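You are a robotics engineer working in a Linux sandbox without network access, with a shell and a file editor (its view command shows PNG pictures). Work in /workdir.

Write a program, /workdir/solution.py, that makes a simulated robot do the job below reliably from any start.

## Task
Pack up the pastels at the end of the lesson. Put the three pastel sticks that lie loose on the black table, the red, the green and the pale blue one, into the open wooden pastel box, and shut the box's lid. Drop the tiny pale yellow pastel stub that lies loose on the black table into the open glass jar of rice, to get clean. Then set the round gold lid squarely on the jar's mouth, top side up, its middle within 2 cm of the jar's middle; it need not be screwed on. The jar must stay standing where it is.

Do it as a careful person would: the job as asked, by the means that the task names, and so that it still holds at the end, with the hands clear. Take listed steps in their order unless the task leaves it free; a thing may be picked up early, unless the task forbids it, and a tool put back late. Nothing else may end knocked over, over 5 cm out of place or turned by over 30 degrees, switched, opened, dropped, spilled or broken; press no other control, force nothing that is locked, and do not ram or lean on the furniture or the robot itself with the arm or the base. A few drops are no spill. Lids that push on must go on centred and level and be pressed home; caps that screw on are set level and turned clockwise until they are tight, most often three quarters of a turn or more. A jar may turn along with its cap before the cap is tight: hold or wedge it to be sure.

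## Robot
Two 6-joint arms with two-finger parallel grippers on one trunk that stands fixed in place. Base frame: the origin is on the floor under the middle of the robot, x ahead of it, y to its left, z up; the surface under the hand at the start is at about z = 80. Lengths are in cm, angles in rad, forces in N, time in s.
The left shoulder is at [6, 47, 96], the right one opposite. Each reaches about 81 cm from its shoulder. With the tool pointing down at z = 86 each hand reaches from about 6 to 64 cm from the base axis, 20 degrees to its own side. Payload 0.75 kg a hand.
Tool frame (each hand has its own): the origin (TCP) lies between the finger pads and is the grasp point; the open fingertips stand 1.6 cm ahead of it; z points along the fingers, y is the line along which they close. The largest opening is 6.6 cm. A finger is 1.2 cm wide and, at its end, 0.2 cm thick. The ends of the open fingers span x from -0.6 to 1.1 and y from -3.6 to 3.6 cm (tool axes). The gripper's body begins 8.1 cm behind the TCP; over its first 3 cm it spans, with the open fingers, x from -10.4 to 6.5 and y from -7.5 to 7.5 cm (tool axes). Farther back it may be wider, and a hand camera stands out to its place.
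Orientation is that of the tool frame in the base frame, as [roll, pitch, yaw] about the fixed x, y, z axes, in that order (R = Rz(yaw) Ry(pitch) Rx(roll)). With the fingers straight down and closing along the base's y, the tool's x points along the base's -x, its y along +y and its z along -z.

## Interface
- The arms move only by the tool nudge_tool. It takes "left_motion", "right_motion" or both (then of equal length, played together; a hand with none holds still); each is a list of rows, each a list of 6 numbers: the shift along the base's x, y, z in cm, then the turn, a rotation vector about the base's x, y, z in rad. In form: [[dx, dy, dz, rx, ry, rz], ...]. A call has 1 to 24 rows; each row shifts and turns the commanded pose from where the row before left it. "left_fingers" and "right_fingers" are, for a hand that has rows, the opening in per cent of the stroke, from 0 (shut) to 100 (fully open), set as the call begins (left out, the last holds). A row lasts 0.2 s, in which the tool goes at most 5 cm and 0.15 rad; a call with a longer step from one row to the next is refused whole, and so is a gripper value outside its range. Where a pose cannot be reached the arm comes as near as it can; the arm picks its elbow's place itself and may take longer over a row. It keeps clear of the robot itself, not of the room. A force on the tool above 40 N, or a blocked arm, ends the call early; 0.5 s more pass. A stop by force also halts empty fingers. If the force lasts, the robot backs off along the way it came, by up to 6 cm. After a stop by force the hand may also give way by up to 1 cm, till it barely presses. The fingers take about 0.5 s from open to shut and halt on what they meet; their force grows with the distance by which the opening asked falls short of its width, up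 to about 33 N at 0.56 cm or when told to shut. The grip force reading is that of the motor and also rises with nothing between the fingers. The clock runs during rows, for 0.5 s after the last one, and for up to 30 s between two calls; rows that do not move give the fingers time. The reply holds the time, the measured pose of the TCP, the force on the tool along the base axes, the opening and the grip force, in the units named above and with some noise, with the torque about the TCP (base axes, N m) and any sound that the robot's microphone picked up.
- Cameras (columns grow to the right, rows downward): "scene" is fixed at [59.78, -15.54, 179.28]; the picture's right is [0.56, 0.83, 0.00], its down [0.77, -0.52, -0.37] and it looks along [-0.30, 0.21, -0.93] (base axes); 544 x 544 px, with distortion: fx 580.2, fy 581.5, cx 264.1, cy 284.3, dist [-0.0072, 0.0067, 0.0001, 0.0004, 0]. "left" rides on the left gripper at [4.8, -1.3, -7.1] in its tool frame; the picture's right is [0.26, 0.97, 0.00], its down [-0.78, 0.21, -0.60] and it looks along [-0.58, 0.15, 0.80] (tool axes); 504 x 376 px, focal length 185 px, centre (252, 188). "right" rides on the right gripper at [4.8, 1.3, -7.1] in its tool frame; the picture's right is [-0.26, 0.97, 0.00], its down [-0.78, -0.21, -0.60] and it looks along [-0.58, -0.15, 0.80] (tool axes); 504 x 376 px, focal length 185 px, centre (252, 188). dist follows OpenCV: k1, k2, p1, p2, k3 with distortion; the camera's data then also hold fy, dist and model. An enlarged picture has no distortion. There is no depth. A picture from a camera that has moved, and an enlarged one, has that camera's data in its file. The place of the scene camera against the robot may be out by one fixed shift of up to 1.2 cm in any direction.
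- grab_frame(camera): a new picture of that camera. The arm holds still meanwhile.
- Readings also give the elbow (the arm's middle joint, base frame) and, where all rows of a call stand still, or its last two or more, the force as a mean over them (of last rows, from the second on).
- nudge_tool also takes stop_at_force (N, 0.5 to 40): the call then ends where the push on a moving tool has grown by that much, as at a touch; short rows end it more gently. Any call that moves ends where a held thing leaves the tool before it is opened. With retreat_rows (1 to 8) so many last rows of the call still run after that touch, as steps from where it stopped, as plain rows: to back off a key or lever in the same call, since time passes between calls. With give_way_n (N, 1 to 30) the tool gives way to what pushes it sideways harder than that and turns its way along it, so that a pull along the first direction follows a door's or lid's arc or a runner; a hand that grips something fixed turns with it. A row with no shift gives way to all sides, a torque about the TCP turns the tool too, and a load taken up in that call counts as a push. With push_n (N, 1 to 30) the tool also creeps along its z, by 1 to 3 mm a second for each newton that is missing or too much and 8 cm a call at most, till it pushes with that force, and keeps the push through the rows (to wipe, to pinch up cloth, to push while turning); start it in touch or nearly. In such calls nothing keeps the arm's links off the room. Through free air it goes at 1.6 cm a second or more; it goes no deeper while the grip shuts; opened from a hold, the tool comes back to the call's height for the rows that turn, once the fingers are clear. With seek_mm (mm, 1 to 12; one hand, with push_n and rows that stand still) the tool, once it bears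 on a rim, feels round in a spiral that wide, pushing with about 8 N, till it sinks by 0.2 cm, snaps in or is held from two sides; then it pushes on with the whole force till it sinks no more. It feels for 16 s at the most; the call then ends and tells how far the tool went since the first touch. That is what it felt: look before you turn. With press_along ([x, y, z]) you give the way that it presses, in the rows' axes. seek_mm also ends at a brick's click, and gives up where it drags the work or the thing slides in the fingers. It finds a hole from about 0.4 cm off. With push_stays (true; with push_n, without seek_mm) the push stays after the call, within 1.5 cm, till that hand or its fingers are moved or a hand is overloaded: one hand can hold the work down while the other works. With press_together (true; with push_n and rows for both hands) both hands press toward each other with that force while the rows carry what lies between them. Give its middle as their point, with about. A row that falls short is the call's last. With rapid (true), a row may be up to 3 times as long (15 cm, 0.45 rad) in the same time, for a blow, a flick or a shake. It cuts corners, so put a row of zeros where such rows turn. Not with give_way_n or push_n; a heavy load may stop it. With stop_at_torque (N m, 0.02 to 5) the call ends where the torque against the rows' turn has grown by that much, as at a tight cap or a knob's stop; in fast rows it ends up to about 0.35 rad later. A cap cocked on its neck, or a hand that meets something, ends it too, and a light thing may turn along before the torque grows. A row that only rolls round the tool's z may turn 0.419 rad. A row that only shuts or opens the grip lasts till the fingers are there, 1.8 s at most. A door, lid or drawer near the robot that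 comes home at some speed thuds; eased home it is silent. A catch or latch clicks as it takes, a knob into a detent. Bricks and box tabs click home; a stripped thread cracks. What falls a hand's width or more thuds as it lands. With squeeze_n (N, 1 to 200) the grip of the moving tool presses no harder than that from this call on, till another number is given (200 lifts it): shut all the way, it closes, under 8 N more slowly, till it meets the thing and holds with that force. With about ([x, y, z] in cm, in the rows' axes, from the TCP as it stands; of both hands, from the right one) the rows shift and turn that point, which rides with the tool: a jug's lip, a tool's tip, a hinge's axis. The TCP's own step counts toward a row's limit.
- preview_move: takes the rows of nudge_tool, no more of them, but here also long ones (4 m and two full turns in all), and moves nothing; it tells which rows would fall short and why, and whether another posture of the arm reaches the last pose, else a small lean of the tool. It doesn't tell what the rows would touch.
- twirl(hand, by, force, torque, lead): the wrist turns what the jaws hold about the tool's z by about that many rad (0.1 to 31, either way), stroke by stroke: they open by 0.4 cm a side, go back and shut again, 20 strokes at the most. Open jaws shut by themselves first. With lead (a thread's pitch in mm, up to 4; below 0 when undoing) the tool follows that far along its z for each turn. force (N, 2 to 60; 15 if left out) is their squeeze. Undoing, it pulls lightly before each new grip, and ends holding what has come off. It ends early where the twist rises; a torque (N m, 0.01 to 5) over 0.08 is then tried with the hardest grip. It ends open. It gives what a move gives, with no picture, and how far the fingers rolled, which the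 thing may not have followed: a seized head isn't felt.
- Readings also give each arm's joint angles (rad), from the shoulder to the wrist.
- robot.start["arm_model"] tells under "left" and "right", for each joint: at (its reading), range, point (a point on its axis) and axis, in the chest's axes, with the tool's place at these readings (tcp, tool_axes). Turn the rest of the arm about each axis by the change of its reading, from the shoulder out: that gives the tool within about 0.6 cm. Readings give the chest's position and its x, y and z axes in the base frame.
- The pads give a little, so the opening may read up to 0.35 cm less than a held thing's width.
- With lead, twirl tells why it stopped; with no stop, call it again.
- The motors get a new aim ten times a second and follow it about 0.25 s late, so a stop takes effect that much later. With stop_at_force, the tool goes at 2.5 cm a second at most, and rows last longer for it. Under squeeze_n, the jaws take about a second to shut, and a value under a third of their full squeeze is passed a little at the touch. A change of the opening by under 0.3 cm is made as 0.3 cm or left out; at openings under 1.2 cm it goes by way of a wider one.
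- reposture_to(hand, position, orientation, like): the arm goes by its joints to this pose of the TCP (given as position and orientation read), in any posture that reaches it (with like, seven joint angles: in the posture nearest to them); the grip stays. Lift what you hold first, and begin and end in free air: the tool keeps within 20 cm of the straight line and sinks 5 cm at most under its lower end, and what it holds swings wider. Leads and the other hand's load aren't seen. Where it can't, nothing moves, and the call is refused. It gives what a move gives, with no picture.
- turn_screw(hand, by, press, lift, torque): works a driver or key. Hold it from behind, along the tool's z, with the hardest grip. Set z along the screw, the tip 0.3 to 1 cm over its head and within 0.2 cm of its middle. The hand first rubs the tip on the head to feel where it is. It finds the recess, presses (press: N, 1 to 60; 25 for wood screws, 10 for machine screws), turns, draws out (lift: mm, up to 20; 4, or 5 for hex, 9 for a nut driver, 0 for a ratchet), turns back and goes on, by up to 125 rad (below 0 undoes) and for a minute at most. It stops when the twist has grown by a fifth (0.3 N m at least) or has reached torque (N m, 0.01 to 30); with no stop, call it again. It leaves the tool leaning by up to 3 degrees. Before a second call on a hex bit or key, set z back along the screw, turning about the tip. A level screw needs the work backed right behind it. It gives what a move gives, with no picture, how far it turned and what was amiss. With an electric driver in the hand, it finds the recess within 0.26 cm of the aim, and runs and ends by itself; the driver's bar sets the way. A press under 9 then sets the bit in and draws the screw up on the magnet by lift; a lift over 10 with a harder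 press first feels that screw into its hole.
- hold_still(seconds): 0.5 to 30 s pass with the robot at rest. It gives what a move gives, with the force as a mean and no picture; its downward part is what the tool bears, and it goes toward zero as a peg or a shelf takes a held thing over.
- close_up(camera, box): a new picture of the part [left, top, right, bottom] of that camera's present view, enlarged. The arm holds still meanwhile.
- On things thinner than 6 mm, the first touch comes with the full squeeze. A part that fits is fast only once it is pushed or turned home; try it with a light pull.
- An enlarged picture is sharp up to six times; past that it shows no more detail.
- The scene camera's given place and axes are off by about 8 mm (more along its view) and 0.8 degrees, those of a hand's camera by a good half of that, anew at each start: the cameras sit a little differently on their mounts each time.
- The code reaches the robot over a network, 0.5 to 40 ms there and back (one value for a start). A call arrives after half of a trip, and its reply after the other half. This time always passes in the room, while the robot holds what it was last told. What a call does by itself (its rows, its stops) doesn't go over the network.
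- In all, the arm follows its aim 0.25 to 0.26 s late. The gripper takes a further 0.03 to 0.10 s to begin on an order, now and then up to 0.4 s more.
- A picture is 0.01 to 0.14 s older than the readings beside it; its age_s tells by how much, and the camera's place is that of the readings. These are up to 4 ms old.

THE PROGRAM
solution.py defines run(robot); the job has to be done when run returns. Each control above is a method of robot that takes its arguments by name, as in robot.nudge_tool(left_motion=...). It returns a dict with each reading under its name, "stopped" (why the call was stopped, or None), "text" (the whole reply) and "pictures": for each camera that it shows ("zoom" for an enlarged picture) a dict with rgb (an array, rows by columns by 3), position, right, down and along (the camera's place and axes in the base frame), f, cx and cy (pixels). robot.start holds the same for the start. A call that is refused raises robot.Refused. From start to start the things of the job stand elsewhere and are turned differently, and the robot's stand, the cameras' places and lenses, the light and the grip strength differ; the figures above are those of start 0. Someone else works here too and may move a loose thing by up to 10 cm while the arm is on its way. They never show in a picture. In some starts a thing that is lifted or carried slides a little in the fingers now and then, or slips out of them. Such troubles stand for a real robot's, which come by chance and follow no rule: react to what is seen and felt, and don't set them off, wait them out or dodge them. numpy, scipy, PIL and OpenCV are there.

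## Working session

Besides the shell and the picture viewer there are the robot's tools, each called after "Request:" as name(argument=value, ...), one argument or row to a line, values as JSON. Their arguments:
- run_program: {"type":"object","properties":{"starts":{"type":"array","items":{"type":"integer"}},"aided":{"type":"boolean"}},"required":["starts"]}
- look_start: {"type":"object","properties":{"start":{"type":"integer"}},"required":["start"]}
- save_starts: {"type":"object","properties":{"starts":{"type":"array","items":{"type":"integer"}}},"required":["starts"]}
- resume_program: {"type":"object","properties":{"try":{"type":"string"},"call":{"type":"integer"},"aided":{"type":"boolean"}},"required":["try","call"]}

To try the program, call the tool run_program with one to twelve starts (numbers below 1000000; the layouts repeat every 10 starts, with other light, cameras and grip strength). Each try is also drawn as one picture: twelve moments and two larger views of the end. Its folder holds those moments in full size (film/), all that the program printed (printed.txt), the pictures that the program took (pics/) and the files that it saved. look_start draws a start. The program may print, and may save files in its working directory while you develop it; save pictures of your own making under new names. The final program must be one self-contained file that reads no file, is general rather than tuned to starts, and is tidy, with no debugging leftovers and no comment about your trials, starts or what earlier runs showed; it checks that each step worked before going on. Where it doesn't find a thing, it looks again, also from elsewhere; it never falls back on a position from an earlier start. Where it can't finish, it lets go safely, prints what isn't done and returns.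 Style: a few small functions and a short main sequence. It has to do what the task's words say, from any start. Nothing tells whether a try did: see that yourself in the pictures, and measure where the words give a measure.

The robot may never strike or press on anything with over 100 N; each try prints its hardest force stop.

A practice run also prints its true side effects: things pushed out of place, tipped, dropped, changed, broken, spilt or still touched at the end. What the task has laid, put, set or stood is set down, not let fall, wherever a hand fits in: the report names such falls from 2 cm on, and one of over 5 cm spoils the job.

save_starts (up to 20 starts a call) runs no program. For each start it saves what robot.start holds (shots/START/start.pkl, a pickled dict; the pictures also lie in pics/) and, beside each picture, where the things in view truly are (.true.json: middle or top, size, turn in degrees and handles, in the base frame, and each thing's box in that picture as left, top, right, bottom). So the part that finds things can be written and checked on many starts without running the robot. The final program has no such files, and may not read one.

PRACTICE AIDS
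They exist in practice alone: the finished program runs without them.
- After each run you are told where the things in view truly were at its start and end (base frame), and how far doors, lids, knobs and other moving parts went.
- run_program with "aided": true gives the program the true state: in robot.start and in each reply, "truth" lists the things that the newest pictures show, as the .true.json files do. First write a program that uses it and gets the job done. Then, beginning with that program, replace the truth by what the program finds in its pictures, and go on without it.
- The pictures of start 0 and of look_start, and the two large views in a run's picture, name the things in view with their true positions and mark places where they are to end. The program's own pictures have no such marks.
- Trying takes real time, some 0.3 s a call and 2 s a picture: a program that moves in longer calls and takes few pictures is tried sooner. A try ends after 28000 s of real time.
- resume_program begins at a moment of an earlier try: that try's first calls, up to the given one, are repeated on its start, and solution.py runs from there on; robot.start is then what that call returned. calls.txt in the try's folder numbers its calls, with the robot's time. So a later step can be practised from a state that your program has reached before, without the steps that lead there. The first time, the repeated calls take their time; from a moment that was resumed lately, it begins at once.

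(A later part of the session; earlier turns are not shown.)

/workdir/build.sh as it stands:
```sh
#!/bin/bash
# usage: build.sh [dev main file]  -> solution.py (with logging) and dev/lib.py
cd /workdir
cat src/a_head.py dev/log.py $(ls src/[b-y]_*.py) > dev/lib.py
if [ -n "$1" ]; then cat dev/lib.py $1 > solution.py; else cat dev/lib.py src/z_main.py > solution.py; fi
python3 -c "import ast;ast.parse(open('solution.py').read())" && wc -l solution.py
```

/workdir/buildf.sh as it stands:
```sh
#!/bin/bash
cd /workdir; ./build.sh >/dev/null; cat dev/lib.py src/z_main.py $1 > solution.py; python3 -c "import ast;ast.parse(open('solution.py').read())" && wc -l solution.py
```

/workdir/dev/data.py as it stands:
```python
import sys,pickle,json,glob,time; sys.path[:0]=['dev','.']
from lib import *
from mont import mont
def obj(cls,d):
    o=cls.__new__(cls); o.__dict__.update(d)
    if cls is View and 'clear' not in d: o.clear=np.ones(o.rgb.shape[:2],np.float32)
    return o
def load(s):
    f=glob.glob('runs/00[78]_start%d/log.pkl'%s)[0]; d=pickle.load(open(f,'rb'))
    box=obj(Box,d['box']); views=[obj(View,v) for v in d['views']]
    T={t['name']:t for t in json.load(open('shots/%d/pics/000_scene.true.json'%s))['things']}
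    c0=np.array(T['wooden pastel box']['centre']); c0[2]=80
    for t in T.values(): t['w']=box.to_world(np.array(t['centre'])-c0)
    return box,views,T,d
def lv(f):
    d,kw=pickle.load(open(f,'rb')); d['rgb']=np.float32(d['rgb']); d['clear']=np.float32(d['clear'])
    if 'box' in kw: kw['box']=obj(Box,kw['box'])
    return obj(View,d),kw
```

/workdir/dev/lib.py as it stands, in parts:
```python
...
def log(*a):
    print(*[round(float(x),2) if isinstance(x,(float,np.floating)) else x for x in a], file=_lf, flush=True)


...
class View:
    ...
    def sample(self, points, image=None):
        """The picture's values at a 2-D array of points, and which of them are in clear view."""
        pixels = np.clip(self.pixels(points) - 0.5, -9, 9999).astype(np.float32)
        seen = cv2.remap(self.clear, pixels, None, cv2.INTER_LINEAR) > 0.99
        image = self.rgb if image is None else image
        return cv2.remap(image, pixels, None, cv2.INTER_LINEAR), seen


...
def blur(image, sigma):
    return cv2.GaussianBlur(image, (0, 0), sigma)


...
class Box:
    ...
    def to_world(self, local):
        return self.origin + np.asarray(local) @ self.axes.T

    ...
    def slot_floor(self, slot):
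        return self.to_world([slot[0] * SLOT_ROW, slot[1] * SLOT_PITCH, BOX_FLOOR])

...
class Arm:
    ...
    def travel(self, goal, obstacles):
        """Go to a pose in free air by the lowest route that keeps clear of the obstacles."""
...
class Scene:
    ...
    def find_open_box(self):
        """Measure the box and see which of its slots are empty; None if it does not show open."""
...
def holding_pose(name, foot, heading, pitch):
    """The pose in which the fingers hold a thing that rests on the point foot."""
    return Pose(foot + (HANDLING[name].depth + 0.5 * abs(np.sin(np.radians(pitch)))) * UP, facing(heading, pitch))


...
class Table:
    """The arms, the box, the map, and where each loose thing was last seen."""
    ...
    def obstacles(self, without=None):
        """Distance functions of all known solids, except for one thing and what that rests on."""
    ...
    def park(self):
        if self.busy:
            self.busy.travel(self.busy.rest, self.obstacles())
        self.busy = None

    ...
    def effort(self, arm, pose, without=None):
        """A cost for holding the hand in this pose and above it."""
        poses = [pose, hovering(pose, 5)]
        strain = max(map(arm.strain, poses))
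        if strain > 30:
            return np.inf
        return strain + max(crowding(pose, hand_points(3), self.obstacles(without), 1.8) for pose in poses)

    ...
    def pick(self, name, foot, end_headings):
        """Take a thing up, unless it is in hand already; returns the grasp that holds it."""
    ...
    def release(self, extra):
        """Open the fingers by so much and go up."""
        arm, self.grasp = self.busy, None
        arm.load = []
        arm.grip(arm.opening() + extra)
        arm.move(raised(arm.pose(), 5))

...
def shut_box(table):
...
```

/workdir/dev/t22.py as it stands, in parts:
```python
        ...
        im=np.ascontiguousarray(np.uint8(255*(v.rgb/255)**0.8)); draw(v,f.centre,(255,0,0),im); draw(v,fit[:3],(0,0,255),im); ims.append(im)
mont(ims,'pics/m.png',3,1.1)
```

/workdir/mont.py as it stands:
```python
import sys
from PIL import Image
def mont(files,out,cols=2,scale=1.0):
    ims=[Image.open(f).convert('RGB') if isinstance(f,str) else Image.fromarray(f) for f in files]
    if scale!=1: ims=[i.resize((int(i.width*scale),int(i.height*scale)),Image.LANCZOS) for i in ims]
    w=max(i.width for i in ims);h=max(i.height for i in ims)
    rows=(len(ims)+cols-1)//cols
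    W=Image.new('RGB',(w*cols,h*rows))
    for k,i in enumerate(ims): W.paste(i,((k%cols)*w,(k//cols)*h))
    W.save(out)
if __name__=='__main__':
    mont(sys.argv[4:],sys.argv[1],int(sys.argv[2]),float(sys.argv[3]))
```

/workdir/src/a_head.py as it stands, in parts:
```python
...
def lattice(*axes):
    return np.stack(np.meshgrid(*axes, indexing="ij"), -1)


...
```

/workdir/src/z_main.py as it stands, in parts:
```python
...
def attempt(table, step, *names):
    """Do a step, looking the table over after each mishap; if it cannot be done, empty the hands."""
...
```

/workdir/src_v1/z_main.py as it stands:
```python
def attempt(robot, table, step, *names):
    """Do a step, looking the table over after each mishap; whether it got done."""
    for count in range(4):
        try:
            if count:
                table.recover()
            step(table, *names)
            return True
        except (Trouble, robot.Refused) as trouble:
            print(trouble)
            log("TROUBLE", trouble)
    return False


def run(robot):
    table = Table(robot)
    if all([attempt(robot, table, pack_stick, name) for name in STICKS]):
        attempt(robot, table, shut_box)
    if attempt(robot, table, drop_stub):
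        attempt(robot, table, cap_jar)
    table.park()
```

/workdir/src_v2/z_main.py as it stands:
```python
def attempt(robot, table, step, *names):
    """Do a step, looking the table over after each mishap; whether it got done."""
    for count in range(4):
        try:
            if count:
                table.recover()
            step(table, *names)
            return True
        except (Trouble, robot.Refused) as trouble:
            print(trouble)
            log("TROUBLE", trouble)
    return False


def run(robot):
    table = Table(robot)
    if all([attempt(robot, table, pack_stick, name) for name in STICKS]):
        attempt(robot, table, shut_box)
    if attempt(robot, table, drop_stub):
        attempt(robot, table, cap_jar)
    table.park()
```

```bash
cd /workdir && for s in 40 41 42 43 44 45; do echo == $s; grep -E "FAKE|in box|^plan|SEAT|LID|INRICE|TROUBLE|search|AJAR|lower left.*pressed 0\.[5-9]" runs/019_start$s/log.txt | grep -v "search.*None" | cut -c1-230; done
```

```text
== 40
FAKE plan {'red stick': 'drop', 'green stick': 'drop', 'blue stick': 'late', 'stub': 'hide', 'lid': 'move'}
plan red stick left 25 289.18 3.2 -0.54 cost 1.51
FAKE drop red stick [-3.87 -3.8   6.13]
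TROUBLE the left arm was stopped: the held thing left the tool
in box [(np.float64(3.1), array([-2.6 , -4.03,  2.  ]), -172), (np.float64(16.9), array([-3.46, -3.16,  2.  ]), 176)]
plan green stick left 25 266.05 3.2 -0.54 cost 0.54
FAKE drop green stick [-0.09 30.41  6.68]
TROUBLE the left arm was stopped: the held thing left the tool
plan green stick left 25 113.73 3.2 -0.57 cost 0.89
plan blue stick left 25 351.11 3.2 -0.57 cost 0.43
FAKE drop blue stick [ 3.76 10.5   4.56]
TROUBLE the left arm was stopped: the held thing left the tool
in box [(np.float64(42.4), array([-2.61, -3.99,  2.  ]), -171), (np.float64(15.5), array([-3.45, -3.17,  2.  ]), 176), (np.float64(30.2), array([2.  , 0.13, 2.  ]), -178), (np.float64(15.0), array([ 1.96, 11.4 ,  2.  ]), 89), (np.
plan blue stick left 35 26.91 3.2 -0.52 cost 1.63
   lower left 0.23 pressed 0.73
AJAR -0.25
search stub -12 -18 Find(doubt=np.float64(1.5488677133690893), centre=array([ 34.97, -21.21,  80.68]), yaw=np.float64(148.900122672543))
plan stub right -25 148.9 3.2 120 cost 4.35
INRICE True 0.03
FAKE move lid [9.35 0.12 0.  ]
plan lid right 0 15.0 6.6 30 cost 0.0
TROUBLE the lid is not where it was seen
plan lid right 0 30.0 6.6 30 cost 0.0
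SEAT 0.08 0.04 3.25
LID [-0.41 -0.42 -0.35] [17.96 -9.19  0.  ] 0.59 0.03
TROUBLE the lid does not show level on the jar
LID [-0.24  0.05 -0.17] [-0.8   1.48  0.  ] 0.77 0.02
== 41
FAKE plan {'red stick': 'hide', 'green stick': 'move', 'blue stick': 'drop', 'stub': 'late', 'lid': 'move'}
search red stick -12 18 Find(doubt=np.float64(0.6914353483732818), centre=array([31.42, 23.33, 80.68]), yaw=np.float64(147.52077042612942))
plan red stick left -15 327.52 3.2 179.59 cost 3.45
FAKE move green stick [-4.4  -0.34  0.  ]
plan green stick left 25 264.29 3.2 -0.41 cost 0.45
plan green stick left 25 261.97 3.2 -0.41 cost 0.49
plan blue stick left 25 276.62 2.3 -0.41 cost 9.46
FAKE drop blue stick [-5.66  7.52  5.29]
TROUBLE the left arm was stopped: the held thing left the tool
TROUBLE no hand can get at the blue stick
TROUBLE no hand can get at the blue stick
TROUBLE no hand can get at the blue stick
plan stub right 35 100.8 3.8 0 cost 8.6
FAKE drop stub [ -1.37 -20.14  14.11]
TROUBLE the right arm was stopped: the held thing left the tool
INRICE True 0.04
FAKE move lid [ 8.04 -4.16  0.  ]
plan lid right 0 15.0 6.6 30 cost 0.0
TROUBLE the lid is not where it was seen
plan lid right 0 45.0 6.6 30 cost 0.01
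SEAT -0.09 -0.06 0.38
LID [-0.13 -0.12 -0.25] [0.11 0.8  0.  ] 0.76 0.02
== 42
FAKE plan {'red stick': 'hide', 'green stick': 'drop', 'blue stick': 'late', 'stub': 'hide', 'lid': 'move'}
search red stick -12 18 Find(doubt=np.float64(2.026608077696807), centre=array([38.54, 36.81, 80.68]), yaw=np.float64(-159.1066555131625))
plan red stick left 25 -159.11 3.2 1.5 cost 1.72
plan green stick left 25 311.64 3.2 1.5 cost 0.32
FAKE drop green stick [-2.36 25.81  6.14]
TROUBLE the left arm was stopped: the held thing left the tool
plan green stick left -15 325.73 3.2 181.12 cost 3.56
plan blue stick left 25 271.19 3.2 1.12 cost 0.76
FAKE drop blue stick [ 4.26 11.43  4.52]
TROUBLE the left arm was stopped: the held thing left the tool
in box [(np.float64(51.1), array([-4.12, -3.86,  2.  ]), 179), (np.float64(9.6), array([-2.63,  4.35,  2.  ]), 110), (np.float64(35.0), array([0.75, 6.9 , 2.  ]), 146), (np.float64(15.9), array([-0.19, 13.42,  2.  ]), 176), (np.fl
   lower left 1.27 pressed 0.93
AJAR -0.23
search stub 5 -36 Find(doubt=np.float64(0.4998277891255012), centre=array([ 51.86, -14.98,  80.68]), yaw=np.float64(94.42790967853878))
plan stub right 15 94.43 3.2 60 cost 2.49
INRICE True 0.08
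FAKE move lid [1.77 1.61 0.  ]
plan lid right 15 45.0 6.6 60 cost 1.01
plan lid right 15 45.0 6.6 60 cost 1.01
SEAT -0.01 -0.12 1.48
LID [-0.25 -0.28 -0.63] [  8.75 -13.05   0.  ] 0.65 0.03
TROUBLE the lid does not show level on the jar
LID [-0.11 -0.02 -0.23] [-0.67  0.12  0.  ] 0.82 0.03
== 43
FAKE plan {'red stick': 'move', 'green stick': 'drop', 'blue stick': 'drop', 'stub': 'drop', 'lid': 'move'}
FAKE move red stick [-4.15  1.29  0.  ]
plan red stick left 25 185.24 3.2 0.17 cost 2.83
plan red stick left 15 352.09 3.2 0.17 cost 3.66
plan green stick left 25 -156.72 3.2 0.17 cost 2.96
FAKE drop green stick [-2.5  29.6   8.69]
TROUBLE the left arm was stopped: the held thing left the tool
plan green stick left 25 -149.06 3.2 0.0 cost 1.07
plan blue stick left 25 53.07 3.2 0.0 cost 1.24
FAKE drop blue stick [-4.62  4.9   5.37]
TROUBLE the left arm was stopped: the held thing left the tool
in box [(np.float64(5.2), array([-6.74,  7.94,  2.  ]), 92), (np.float64(26.6), array([-6.98,  4.09,  2.  ]), 79), (np.float64(54.6), array([-3.87, -3.95,  2.  ]), 177), (np.float64(44.4), array([-3.48,  3.16,  2.  ]), -175), (np.
plan blue stick left 25 272.2 3.2 0.03 cost 0.99
TROUBLE the left arm was stopped: it holds nothing
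in box [(np.float64(17.2), array([-5.6 ,  7.39,  2.  ]), 160), (np.float64(55.9), array([-3.92, -4.  ,  2.  ]), 176), (np.float64(17.6), array([-7.03,  3.38,  2.  ]), 86), (np.float64(36.0), array([-3.73,  2.71,  2.  ]), -179), (n
TROUBLE the blue stick is not to be seen
in box [(np.float64(17.3), array([-5.57,  7.43,  2.  ]), 157), (np.float64(56.7), array([-3.92, -4.  ,  2.  ]), 176), (np.float64(17.7), array([-7.03,  3.32,  2.  ]), 86), (np.float64(35.5), array([-3.72,  2.72,  2.  ]), -179), (n
TROUBLE the blue stick is not to be seen
plan stub right 0 54.84 3.2 60 cost 0.01
FAKE drop stub [-11.92 -40.62   8.95]
TROUBLE the right arm was stopped: the held thing left the tool
plan stub right 0 52.98 3.2 60 cost 0.01
INRICE True 0.06
FAKE move lid [-8.76 -4.64  0.  ]
plan lid right 0 30.0 6.6 60 cost 0.0
plan lid right 0 30.0 6.6 60 cost 0.0
SEAT 0.07 -0.08 3.93
LID [ 0.06 -0.03 -0.56] [3.74 1.7  0.  ] 0.76 0.0
== 44
FAKE plan {'red stick': 'move', 'green stick': 'late', 'blue stick': 'drop', 'stub': 'late', 'lid': 'move'}
FAKE move red stick [-8.67 -2.44  0.  ]
plan red stick left -25 311.88 3.2 180.32 cost 17.58
TROUBLE the red stick is not where it was seen
plan red stick left -25 330.55 3.2 180.32 cost 8.64
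plan green stick left 35 5.81 3.2 0.32 cost 3.14
FAKE drop green stick [4.13 0.18 4.74]
TROUBLE the left arm was stopped: the held thing left the tool
in box [(np.float64(49.4), array([-4.04, -3.46,  2.  ]), 180), (np.float64(52.7), array([-2.62, -4.22,  2.  ]), -170), (np.float64(30.6), array([2.18, 0.06, 2.  ]), -145), (np.float64(3.1), array([ 5.17, -0.29,  2.  ]), -163), (np
plan blue stick left 25 145.6 3.2 0.32 cost 3.31
FAKE drop blue stick [-1.98 12.85  6.37]
TROUBLE the left arm was stopped: the held thing left the tool
in box [(np.float64(23.9), array([-4.15, -3.47,  2.  ]), -180), (np.float64(36.0), array([-2.56, -4.22,  2.  ]), -170), (np.float64(2.4), array([-0.24, 12.01,  2.  ]), -174), (np.float64(49.9), array([2.13, 0.07, 2.  ]), -153), (n
plan blue stick left 25 5.97 3.2 0.32 cost 0.35
TROUBLE the left arm was stopped: it holds nothing
in box [(np.float64(5.6), array([-6.71, 12.14,  2.  ]), -178), (np.float64(12.5), array([-6.23, 10.82,  2.  ]), -180), (np.float64(21.0), array([-4.11,  1.06,  2.  ]), 180), (np.float64(24.3), array([-3.9 , -3.39,  2.  ]), 178), (
plan blue stick left 25 316.98 3.2 -0.66 cost 1.1
   lower left 0.12 pressed 0.61
AJAR -0.3
search jar 5 -18 Find(doubt=np.float64(0.35337958822962845), centre=array([ 43.78, -25.64,  91.35]), yaw=0.0)
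plan stub right 0 104.95 3.2 30 cost 0.17
FAKE drop stub [  2.11 -21.04  13.76]
TROUBLE the right arm was stopped: the held thing left the tool
INRICE True 0.04
FAKE move lid [-2.51  0.29  0.  ]
plan lid right 0 300.0 6.6 30 cost 0.71
plan lid right 15 135.0 6.6 30 cost 1.53
   lower left 0.23 pressed 0.6
SEAT 0.23 0.1 0.46
LID [-0.29 -0.26 -0.09] [-0.45  0.    0.  ] 0.78 0.03
== 45
FAKE plan {'red stick': 'move', 'green stick': 'late', 'blue stick': 'move', 'stub': 'move', 'lid': 'late'}
FAKE move red stick [2.82 3.74 0.  ]
plan red stick left -15 357.42 3.2 179.68 cost 3.39
plan red stick left 15 343.4 3.2 -0.32 cost 2.52
plan green stick left 25 128.14 3.2 -0.32 cost 1.3
FAKE drop green stick [3.97 0.05 4.32]
TROUBLE the left arm was stopped: the held thing left the tool
in box [(np.float64(67.1), array([-6.31, -3.51,  2.  ]), 98), (np.float64(57.7), array([-3.1 , -4.41,  2.  ]), -175), (np.float64(42.2), array([-3.53, -3.43,  2.  ]), 178), (np.float64(2.1), array([3.61, 0.2 , 2.  ]), 176), (np.fl
FAKE move blue stick [2.97 8.73 0.  ]
plan blue stick left -15 309.21 3.2 179.39 cost 3.53
TROUBLE the blue stick is not where it was seen
plan blue stick left -15 296.02 3.2 179.35 cost 3.53
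AJAR -0.16
FAKE move stub [-3.59 -1.8   0.  ]
plan stub right -15 146.02 3.2 60 cost 10.39
plan stub right -15 112.32 2.3 90 cost 22.16
INRICE True 0.04
plan lid right 25 90.0 6.6 30 cost 3.34
FAKE drop lid [  0.23 -24.79  14.6 ]
TROUBLE the right arm was stopped: the held thing left the tool
LID [-1.56 -1.71 -0.26] [-0.34  0.79  0.  ] 0.8 0.02
```

```bash
cd /workdir && grep -E "found (blue|jar)|^box" runs/019_start41/log.txt runs/019_start44/log.txt | cut -c1-160; cat > dev/t26.py <<'E'
from data import *
ims=[]
for s,k in ((41,1),(43,2),(43,3),(44,3),(44,4),(40,3)):
    fs=sorted(glob.glob('runs/019_start%d/v*_box.pkl'%s))
    (v0,k0),(v1,k1)=lv(fs[0]),lv(fs[k])
    local = lattice(np.arange(-9, 9, 0.06), np.arange(-14, 14, 0.06), [2.0])[:, :, 0]
    old,new=v0.sample(k0['box'].to_world(local))[0],v1.sample(k1['box'].to_world(local))[0]
    ch=np.linalg.norm(blur(np.log((new + 10) / (old + 10)), 2), axis=-1)
    ims+= [np.uint8(old),np.uint8(new),np.uint8(np.clip(ch*300,0,255))[...,None].repeat(3,2)]
rows=[np.hstack(ims[i:i+3]) for i in range(0,len(ims),3)]
cv2.imwrite('pics/m.png',cv2.resize(np.vstack(rows),None,fx=0.8,fy=0.8,interpolation=cv2.INTER_AREA)[...,::-1])
E
python3 dev/t26.py
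```

```text
runs/019_start41/log.txt:box [39.64  3.51 80.  ] -0.41 cam [ 47.03   1.68 182.47] 1.0 0.82
runs/019_start41/log.txt:found blue stick [-10.96   5.93   0.68] 96.62 1.55
runs/019_start41/log.txt:found jar [ -1.29 -20.45  11.35] 0.0 0.41
runs/019_start41/log.txt:box [39.53  3.56 80.  ] -0.7 cam [ 47.03   1.68 182.47] 1.0 0.82
runs/019_start41/log.txt:found blue stick [ -3.62 -26.32   0.68] -147.98 8.37
runs/019_start41/log.txt:found jar [ -1.06 -20.49  11.35] 0.0 0.4
runs/019_start41/log.txt:box [39.53  3.56 80.  ] -0.67 cam [ 47.03   1.68 182.47] 1.0 0.82
runs/019_start41/log.txt:found blue stick [ -3.62 -26.35   0.68] -149.61 7.15
runs/019_start41/log.txt:found jar [ -1.06 -20.5   11.35] 0.0 0.38
runs/019_start41/log.txt:box [39.54  3.56 80.  ] -0.68 cam [ 47.03   1.68 182.47] 1.0 0.82
runs/019_start41/log.txt:found blue stick [ -3.64 -26.32   0.68] -148.13 8.3
runs/019_start41/log.txt:found jar [ -1.07 -20.5   11.35] 0.0 0.39
runs/019_start41/log.txt:box [39.54  3.56 80.  ] -0.64 cam [ 47.03   1.68 182.47] 1.0 0.83
runs/019_start41/log.txt:found blue stick [ -3.65 -26.31   0.68] -147.99 8.27
runs/019_start41/log.txt:found jar [ -1.08 -20.49  11.35] 0.0 0.39
runs/019_start41/log.txt:box [39.54  3.56 80.  ] -0.68 cam [ 47.03   1.68 182.47] 1.0 0.82
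runs/019_start41/log.txt:found blue stick None None None
runs/019_start41/log.txt:found jar [ -1.04 -20.5   11.35] 0.0 0.4
runs/019_start41/log.txt:box [39.55  3.56 80.  ] -0.7 cam [ 47.03   1.68 182.47] 1.0 0.82
runs/019_start41/log.txt:found blue stick None None None
runs/019_start41/log.txt:found jar [ -1.03 -20.5   11.35] 0.0 0.4
runs/019_start44/log.txt:box [41.83 -3.56 80.  ] 0.32 cam [ 48.76  16.88 179.21] 1.0 0.83
runs/019_start44/log.txt:found blue stick [-15.45  14.54   0.68] 143.96 0.61
runs/019_start44/log.txt:found jar None None None
runs/019_start44/log.txt:box [41.83 -3.56 80.  ] 0.32 cam [ 48.76  16.88 179.21] 1.0 0.83
runs/019_start44/log.txt:found blue stick [-15.44  14.53   0.68] 145.59 0.59
runs/019_start44/log.txt:found jar None None None
runs/019_start44/log.txt:box [41.83 -3.54 80.  ] 0.32 cam [ 48.76  16.88 179.21] 1.0 0.83
runs/019_start44/log.txt:found blue stick [-15.44  14.52   0.68] 145.6 0.63
runs/019_start44/log.txt:found jar None None None
runs/019_start44/log.txt:box [41.88 -3.54 80.  ] 0.32 cam [ 48.76  16.88 179.21] 1.0 0.83
runs/019_start44/log.txt:found blue stick None None None
runs/019_start44/log.txt:found jar None None None
runs/019_start44/log.txt:box [42.13 -4.67 80.  ] -0.66 cam [ 48.76  16.88 179.21] 1.0 0.79
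runs/019_start44/log.txt:found blue stick None None None
runs/019_start44/log.txt:found jar None None None
runs/019_start44/log.txt:box [ 64.91 -15.04  80.  ] -43.88 cam [ 48.76  16.88 179.21] 0.95 0.1
runs/019_start44/log.txt:found blue stick None None None
runs/019_start44/log.txt:found jar [  1.99 -20.94  11.19] 0.0 0.36
```

View /workdir/pics/m.png

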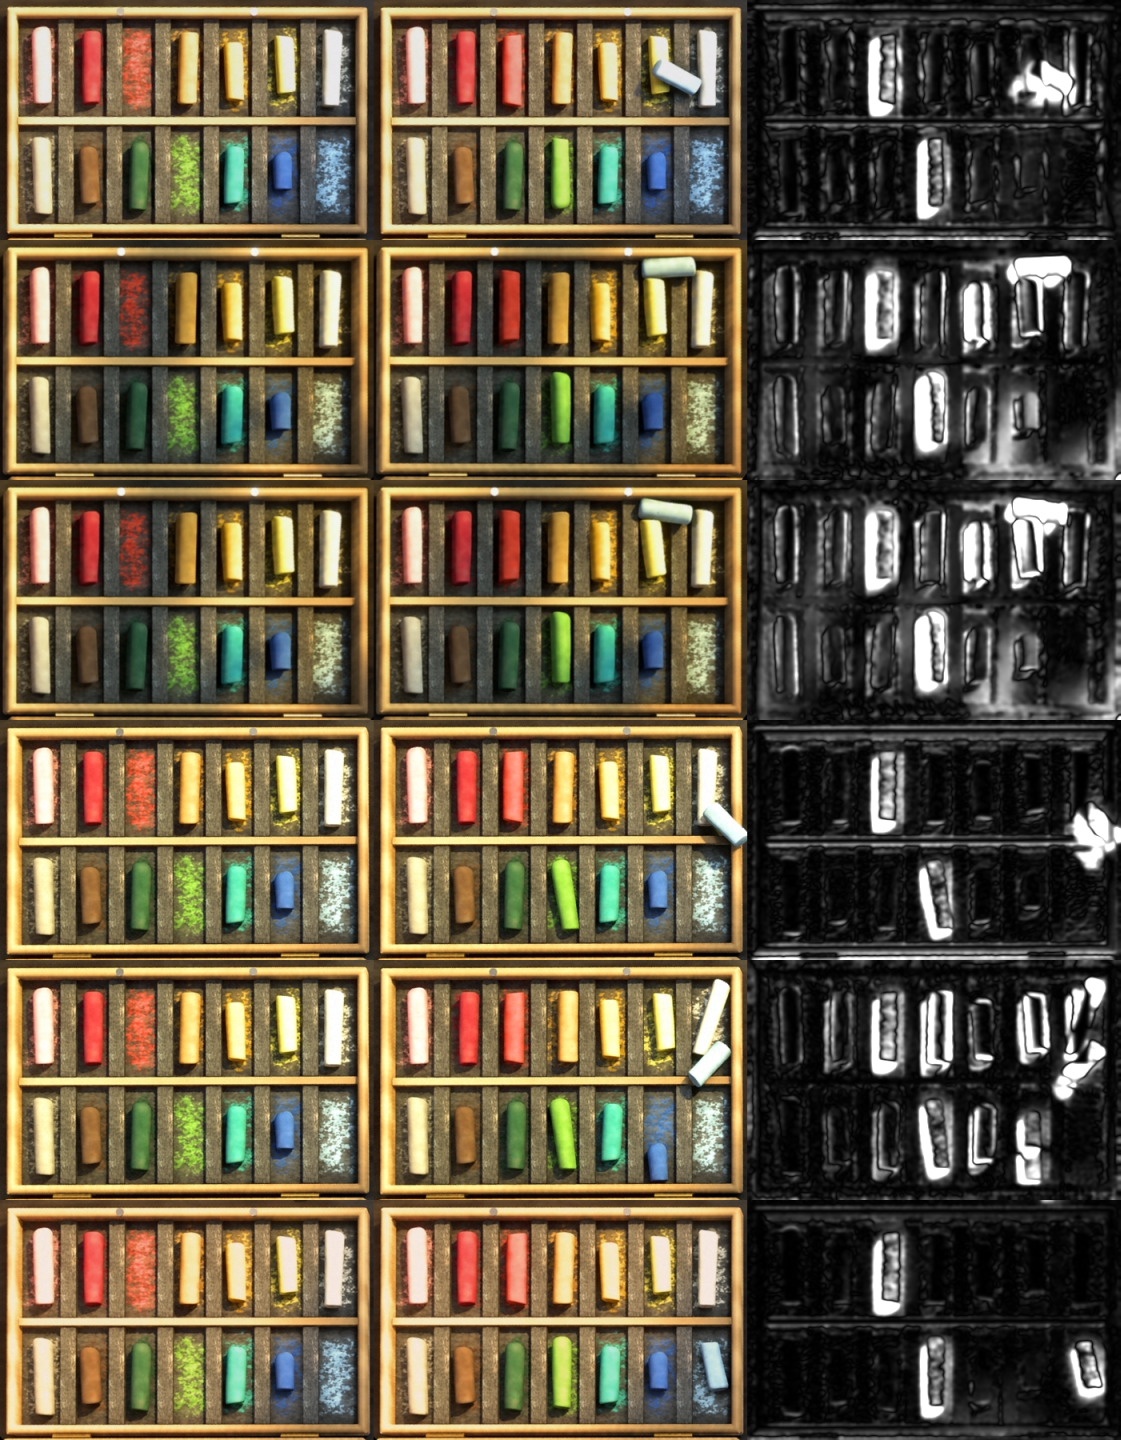

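```bash
cd /workdir && tail -3 runs/019_start41/calls.txt | cut -c1-200; cat > dev/m6.py <<'E'

def run(robot):
    global STICKS
    STICKS = ()
    table = Table(robot)
    shut_box(table)
    table.park()
E
./build.sh dev/m6.py; ls runs/019_start41/film | head -20
```

```text
291 334.1 s close_up
292 338.8 s nudge_tool
293 339.5 s nudge_tool
1387 solution.py
00_0s.png
01_29s.png
02_48s.png
03_73s.png
04_99s.png
05_117s.png
06_148s.png
07_168s.png
08_216s.png
09_254s.png
10_285s.png
11_340s.png
```

```bash
cd /workdir && cat > dev/m7.py <<'E'

def run(robot):
    import random
    rnd = random.Random(int(robot.start['pictures']['scene']['position'][0] * 100))
    table = Table(robot)
    for name in STICKS:
        box = table.box
        grasp = table.pick(name, box.slot_floor(table.slots[name]), [box.yaw, box.yaw + 180])
        arm = grasp.arm
        for _ in range(30):
            pose = holding_pose(name, box.to_world([rnd.uniform(-6, 3), rnd.uniform(-6, 11), 4.5]), rnd.uniform(0, 360), grasp.pitch)
            if table.effort(arm, pose) < 5: break
        arm.travel(pose, table.obstacles())
        table.release(0.7)
        table.park()
        table.scene.find_open_box()
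        log('TRUTH', [t for t in _truth[0][0] if t['name'] in ('scarlet pastel', 'leaf green pastel', 'sky blue pastel')])
    attempt(table, shut_box)
    table.park()
E
./buildf.sh dev/m7.py
```

```text
1431 solution.py
```

Request:
run_program(
  starts=[46,47,48,49,50,51],
  aided=true,
)

```text
start 46: the program ran to its end; ended at 182 s after 132 calls; force stops 0; side effects: none; picture: runs/020_start46/film.png
truly, at the start (base frame, cm): scarlet pastel middle [36.6, 33.2, 80.6], turned -171.0 degrees; wooden pastel box middle [45.0, 7.0, 81.1], turned -90.0 degrees; leaf green pastel middle [45.9, 25.8, 80.6], turned -51.0 degrees; sky blue pastel middle [29.9, 17.3, 80.7], turned -37.0 degrees; pastel box lid middle [56.9, 7.0, 90.5], turned to 104.0 degrees (shut 0.0, open 104.0); butter pastel stub middle [33.6, -22.6, 80.7], turned -75.0 degrees; rice jar middle [46.9, -13.6, 86.4], turned 15.0 degrees; jar lid middle [45.0, -26.0, 80.7], turned -90.0 degrees; lemon pastel middle [40.7, 14.4, 81.5], turned 3.0 degrees; gold pastel middle [41.3, 10.5, 81.4], turned 2.0 degrees; white pastel middle [41.0, 17.9, 81.5], turned -1.0 degrees; ochre pastel middle [41.0, 7.1, 81.5], turned -1.0 degrees; rose pastel middle [40.8, -3.9, 81.4], turned 1.0 degrees; crimson pastel middle [41.0, -0.2, 81.4], turned 0.0 degrees; cobalt pastel middle [48.8, 14.2, 81.4], turned 2.0 degrees; turquoise pastel middle [49.1, 10.6, 81.4], turned -2.0 degrees
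truly, at the end (base frame, cm): scarlet pastel middle [39.8, 11.6, 81.9], turned -139.0 degrees; wooden pastel box middle [45.1, 6.9, 81.1], turned -90.0 degrees; leaf green pastel middle [41.6, 9.6, 82.7], turned 63.0 degrees; sky blue pastel middle [43.5, 15.1, 81.9], turned -71.0 degrees; pastel box lid middle [45.0, 6.9, 83.3], turned to -0.0 degrees (shut 0.0, open 104.0); butter pastel stub middle [33.6, -22.6, 80.7], turned -75.0 degrees; rice jar middle [46.9, -13.6, 86.4], turned 15.0 degrees; jar lid middle [45.0, -26.0, 80.7], turned -90.0 degrees; white pastel middle [41.1, 18.0, 81.5], turned 0.0 degrees; lemon pastel middle [40.8, 14.3, 81.5], turned 3.0 degrees
truly, parts that move: pastel box lid turns from 0 (shut) to 104 (open) degrees: 104 at the start, -0 to 104 on the way, -0 at the end; fixative pump slides from 0 (shut) to 6 (open) mm: -0 at the start, -0 to -0 on the way, -0 at the end

start 47: the program ran to its end; ended at 181 s after 126 calls; force stops 0; side effects: none; picture: runs/020_start47/film.png
truly, at the start (base frame, cm): scarlet pastel middle [34.5, 26.4, 80.6], turned -15.0 degrees; wooden pastel box middle [45.0, 2.0, 81.1], turned -90.0 degrees; leaf green pastel middle [43.6, 19.8, 80.6], turned 94.0 degrees; sky blue pastel middle [29.8, 17.2, 80.7], turned 151.0 degrees; pastel box lid middle [56.9, 2.0, 90.5], turned to 104.0 degrees (shut 0.0, open 104.0); butter pastel stub middle [38.9, -35.3, 80.7], turned 19.0 degrees; rice jar middle [49.8, -17.1, 86.4], turned -96.0 degrees; jar lid middle [45.0, -31.0, 80.7], turned -90.0 degrees; rose pastel middle [40.8, -8.9, 81.4], turned 1.0 degrees; lemon pastel middle [40.7, 9.4, 81.5], turned 3.0 degrees; white pastel middle [41.0, 12.9, 81.5],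 turned -1.0 degrees; gold pastel middle [41.3, 5.5, 81.4], turned 2.0 degrees; crimson pastel middle [41.0, -5.2, 81.4], turned 0.0 degrees; ochre pastel middle [41.0, 2.1, 81.5], turned -1.0 degrees; ash grey pastel middle [49.1, -8.9, 81.4], turned 2.0 degrees; cobalt pastel middle [48.8, 9.2, 81.4], turned 2.0 degrees
truly, at the end (base frame, cm): scarlet pastel middle [39.8, 9.6, 82.7], turned -90.0 degrees; wooden pastel box middle [45.2, 1.7, 81.1], turned -90.0 degrees; leaf green pastel middle [45.5, 10.2, 82.2], turned 8.0 degrees; sky blue pastel middle [42.6, 11.1, 82.0], turned 11.0 degrees; pastel box lid middle [45.1, 1.7, 83.3], turned to 0.2 degrees (shut 0.0, open 104.0); butter pastel stub middle [38.9, -35.3, 80.7], turned 19.0 degrees; rice jar middle [49.8, -17.1, 86.4], turned -96.0 degrees; jar lid middle [45.0, -31.0, 80.7], turned -90.0 degrees; white pastel middle [41.2, 12.6, 81.5], turned -1.0 degrees
truly, parts that move: pastel box lid turns from 0 (shut) to 104 (open) degrees: 104 at the start, -0 to 104 on the way, 0.2 at the end; fixative pump slides from 0 (shut) to 6 (open) mm: -0 at the start, -0 to -0 on the way, -0 at the end

start 48: the program ran to its end; ended at 175 s after 123 calls; force stops 0; side effects: none; picture: runs/020_start48/film.png
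truly, at the start (base frame, cm): scarlet pastel middle [32.0, 34.0, 80.6], turned -20.0 degrees; wooden pastel box middle [40.0, 12.0, 81.1], turned -90.0 degrees; leaf green pastel middle [44.8, 43.8, 80.6], turned -95.0 degrees; sky blue pastel middle [30.0, 29.0, 80.7], turned 25.0 degrees; pastel box lid middle [51.9, 12.0, 90.5], turned to 104.0 degrees (shut 0.0, open 104.0); butter pastel stub middle [25.0, -10.9, 80.7], turned 53.0 degrees; rice jar middle [40.8, -8.0, 86.4], turned -42.0 degrees; jar lid middle [40.0, -21.0, 80.7], turned -90.0 degrees; rose pastel middle [35.8, 1.1, 81.4], turned 1.0 degrees; crimson pastel middle [36.0, 4.8, 81.4], turned 0.0 degrees; ash grey pastel middle [44.1, 1.1, 81.4], turned 2.0 degrees; lemon pastel middle [35.7, 19.4, 81.5], turned 3.0 degrees; umber pastel middle [44.1, 4.6, 81.5], turned 3.0 degrees; white pastel middle [36.0, 22.9, 81.5], turned -1.0 degrees; gold pastel middle [36.3, 15.5, 81.4], turned 2.0 degrees; ochre pastel middle [36.0, 12.1, 81.5], turned -1.0 degrees
truly, at the end (base frame, cm): scarlet pastel middle [38.4, 20.7, 82.0], turned -75.0 degrees; wooden pastel box middle [40.0, 11.8, 81.1], turned -90.0 degrees; leaf green pastel middle [41.4, 15.7, 82.0], turned -98.0 degrees; sky blue pastel middle [42.3, 12.1, 81.5], turned 12.0 degrees; pastel box lid middle [39.9, 11.8, 83.3], turned to -0.0 degrees (shut 0.0, open 104.0); butter pastel stub middle [25.0, -10.9, 80.7], turned 53.0 degrees; rice jar middle [40.8, -8.0, 86.4], turned -42.0 degrees; jar lid middle [40.0, -21.0, 80.7], turned -90.0 degrees; white pastel middle [36.0, 23.8, 81.5], turned 4.0 degrees; lemon pastel middle [35.7, 19.3, 81.5], turned 4.0 degrees; gold pastel middle [36.2, 15.4, 81.4], turned 2.0 degrees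; cream pastel middle [53.8, -37.4, 80.7], turned -52.0 degrees; cobalt pastel middle [43.8, 19.2, 81.4], turned 2.0 degrees; ochre pastel middle [36.0, 12.0, 81.5], turned -1.0 degrees; turquoise pastel middle [44.2, 15.4, 81.4], turned -1.0 degrees
truly, parts that move: pastel box lid turns from 0 (shut) to 104 (open) degrees: 104 at the start, -0 to 104 on the way, -0 at the end; fixative pump slides from 0 (shut) to 6 (open) mm: -0 at the start, -0 to -0 on the way, -0 at the end

start 49: the program ran to its end; ended at 238 s after 168 calls; force stops 0; side effects: none; picture: runs/020_start49/film.png
truly, at the start (base frame, cm): scarlet pastel middle [33.7, 29.9, 80.6], turned -41.0 degrees; wooden pastel box middle [40.0, 12.0, 81.1], turned -90.0 degrees; leaf green pastel middle [48.7, 37.9, 80.6], turned -101.0 degrees; sky blue pastel middle [24.5, 22.9, 80.7], turned 55.0 degrees; pastel box lid middle [51.9, 12.0, 90.5], turned to 104.0 degrees (shut 0.0, open 104.0); butter pastel stub middle [28.2, -23.3, 80.7], turned -111.0 degrees; rice jar middle [34.0, -11.2, 86.4], turned -132.0 degrees; jar lid middle [40.0, -21.0, 80.7], turned -90.0 degrees; lemon pastel middle [35.7, 19.4, 81.5], turned 3.0 degrees; gold pastel middle [36.3, 15.5, 81.4], turned 2.0 degrees; white pastel middle [36.0, 22.9, 81.5], turned -1.0 degrees; ochre pastel middle [36.1, 12.1, 81.5], turned -1.0 degrees; rose pastel middle [35.8, 1.1, 81.4], turned 1.0 degrees; crimson pastel middle [36.0, 4.8, 81.4], turned 0.0 degrees; cobalt pastel middle [43.8, 19.2, 81.4], turned 2.0 degrees; turquoise pastel middle [44.1, 15.6, 81.4], turned -2.0 degrees
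truly, at the end (base frame, cm): wooden pastel box middle [40.0, 12.0, 81.1], turned -90.0 degrees; pastel box lid middle [39.9, 12.0, 83.3], turned to -0.0 degrees (shut 0.0, open 104.0); butter pastel stub middle [28.2, -23.3, 80.7], turned -111.0 degrees; rice jar middle [34.0, -11.2, 86.4], turned -132.0 degrees; jar lid middle [40.0, -21.0, 80.7], turned -90.0 degrees; cream pastel middle [53.8, -37.4, 80.7], turned -52.0 degrees
truly, parts that move: pastel box lid turns from 0 (shut) to 104 (open) degrees: 104 at the start, -0 to 104 on the way, -0 at the end; fixative pump slides from 0 (shut) to 6 (open) mm: -0 at the start, -0 to -0 on the way, -0 at the end
Trouble: the box's lid stands ajar
Trouble: the box's lid stands ajar

start 50: the program ran to its end; ended at 182 s after 130 calls; force stops 0; side effects: none; picture: runs/020_start50/film.png
truly, at the start (base frame, cm): scarlet pastel middle [36.9, 20.1, 80.6], turned 109.0 degrees; wooden pastel box middle [40.0, 2.0, 81.1], turned -90.0 degrees; leaf green pastel middle [41.2, 33.3, 80.6], turned 87.0 degrees; sky blue pastel middle [28.1, 11.0, 80.7], turned 174.0 degrees; pastel box lid middle [51.9, 2.0, 90.5], turned to 104.0 degrees (shut 0.0, open 104.0); butter pastel stub middle [34.0, -20.4, 80.7], turned -31.0 degrees; rice jar middle [42.6, -19.3, 86.4], turned -21.0 degrees; jar lid middle [40.0, -31.0, 80.7], turned -90.0 degrees; lemon pastel middle [35.7, 9.4, 81.5], turned 3.0 degrees; white pastel middle [36.0, 12.9, 81.5], turned -1.0 degrees; gold pastel middle [36.3, 5.5, 81.4], turned 2.0 degrees; rose pastel middle [35.8, -8.9, 81.4], turned 1.0 degrees; ochre pastel middle [36.0, 2.1, 81.5], turned -1.0 degrees; crimson pastel middle [36.0, -5.2, 81.4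], turned 0.0 degrees; cobalt pastel middle [43.8, 9.2, 81.4], turned 2.0 degrees; turquoise pastel middle [44.1, 5.6, 81.4], turned -2.0 degrees
truly, at the end (base frame, cm): scarlet pastel middle [43.3, 2.3, 82.0], turned 104.0 degrees; wooden pastel box middle [40.0, 2.0, 81.1], turned -90.0 degrees; leaf green pastel middle [41.4, 7.4, 82.0], turned -102.0 degrees; sky blue pastel middle [39.3, 1.4, 82.2], turned 52.0 degrees; pastel box lid middle [39.9, 2.0, 83.3], turned to -0.0 degrees (shut 0.0, open 104.0); butter pastel stub middle [34.0, -20.4, 80.7], turned -31.0 degrees; rice jar middle [42.6, -19.3, 86.4], turned -21.0 degrees; jar lid middle [40.0, -31.0, 80.7], turned -90.0 degrees; white pastel middle [36.0, 12.9, 81.5], turned -1.0 degrees; cream pastel middle [53.8, -47.4, 80.7], turned -52.0 degrees; lemon pastel middle [35.7, 9.4, 81.5], turned 3.0 degrees; graphite stick middle [52.1, -24.1, 80.3], turned 122.0 degrees
truly, parts that move: pastel box lid turns from 0 (shut) to 104 (open) degrees: 104 at the start, -0 to 104 on the way, -0 at the end; fixative pump slides from 0 (shut) to 6 (open) mm: -0 at the start, -0 to -0 on the way, -0 at the end

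start 51: the program ran to its end; ended at 183 s after 128 calls; force stops 0; side effects: none; picture: runs/020_start51/film.png
truly, at the start (base frame, cm): scarlet pastel middle [31.6, 21.7, 80.6], turned -32.0 degrees; wooden pastel box middle [40.0, 2.0, 81.1], turned -90.0 degrees; leaf green pastel middle [47.4, 26.6, 80.6], turned 82.0 degrees; sky blue pastel middle [29.1, 7.9, 80.7], turned 96.0 degrees; pastel box lid middle [51.9, 2.0, 90.5], turned to 104.0 degrees (shut 0.0, open 104.0); butter pastel stub middle [35.7, -24.7, 80.7], turned -166.0 degrees; rice jar middle [38.7, -18.4, 86.4], turned -8.0 degrees; jar lid middle [40.0, -31.0, 80.7], turned -90.0 degrees; lemon pastel middle [35.7, 9.4, 81.5], turned 3.0 degrees; rose pastel middle [35.8, -8.9, 81.4], turned 1.0 degrees; white pastel middle [36.0, 12.9, 81.5], turned -1.0 degrees; gold pastel middle [36.3, 5.5, 81.4], turned 2.0 degrees; crimson pastel middle [36.0, -5.2, 81.4], turned 0.0 degrees; ochre pastel middle [36.0, 2.1, 81.5], turned -1.0 degrees; ash grey pastel middle [44.1, -8.9, 81.4], turned 2.0 degrees; umber pastel middle [44.1, -5.4, 81.5], turned 3.0 degrees
truly, at the end (base frame, cm): scarlet pastel middle [39.1, 5.3, 82.2], turned -129.0 degrees; wooden pastel box middle [40.0, 2.0, 81.1], turned -90.0 degrees; leaf green pastel middle [35.5, 2.9, 82.7], turned -99.0 degrees; sky blue pastel middle [38.9, 10.7, 82.0], turned -90.0 degrees; pastel box lid middle [39.9, 2.0, 83.4], turned to 0.3 degrees (shut 0.0, open 104.0); butter pastel stub middle [35.7, -24.7, 80.7], turned -166.0 degrees; rice jar middle [38.7, -18.4, 86.4], turned -8.0 degrees; jar lid middle [40.0, -31.0, 80.7], turned -90.0 degrees; white pastel middle [35.9, 13.1, 81.5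], turned 1.0 degrees; cream pastel middle [53.8, -47.4, 80.7], turned -52.0 degrees; lemon pastel middle [35.2, 9.0, 81.5], turned -4.0 degrees; graphite stick middle [52.1, -24.1, 80.3], turned 122.0 degrees
truly, parts that move: pastel box lid turns from 0 (shut) to 104 (open) degrees: 104 at the start, 0 to 104 on the way, 0.3 at the end; fixative pump slides from 0 (shut) to 6 (open) mm: -0 at the start, -0 to -0 on the way, -0 at the end
```

```bash
cd /workdir; ls; ls src dev; wc -l src/*; cat build.sh buildf.sh
```

```text
all.txt
build.sh
buildf.sh
dev
mont.py
pics
runs
shots
solution.py
src
src_v1
src_v2
start0
dev:
base.py
data.py
fake.py
fing.py
lag.pkl
lib.py
log.py
m1.py
m2.py
m3.py
m4.py
m5.py
m6.py
m7.py
p1.py
p2.py
p3.py
reg.py
replay.pkl
replay.py
t1.py
t10.py
t11.py
t12.py
t13.py
t14.py
t15.py
t16.py
t17.py
t18.py
t19.py
t2.py
t20.py
t21.py
t22.py
t23.py
t24.py
t25.py
t26.py
t3.py
t4.py
t5.py
t6.py
t7.py
t8.py
t9.py
vis.py
zbox.pkl

src:
a_head.py
b_view.py
c_box.py
d_map.py
e_arm.py
f_scene.py
g_find.py
h_job.py
i_steps.py
z_main.py
   53 src/a_head.py
   79 src/b_view.py
   95 src/c_box.py
  124 src/d_map.py
  336 src/e_arm.py
   36 src/f_scene.py
  169 src/g_find.py
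  245 src/h_job.py
  214 src/i_steps.py
   32 src/z_main.py
 1383 total
#!/bin/bash
# usage: build.sh [dev main file]  -> solution.py (with logging) and dev/lib.py
cd /workdir
cat src/a_head.py dev/log.py $(ls src/[b-y]_*.py) > dev/lib.py
if [ -n "$1" ]; then cat dev/lib.py $1 > solution.py; else cat dev/lib.py src/z_main.py > solution.py; fi
python3 -c "import ast;ast.parse(open('solution.py').read())" && wc -l solution.py
#!/bin/bash
cd /workdir; ./build.sh >/dev/null; cat dev/lib.py src/z_main.py $1 > solution.py; python3 -c "import ast;ast.parse(open('solution.py').read())" && wc -l solution.py
```

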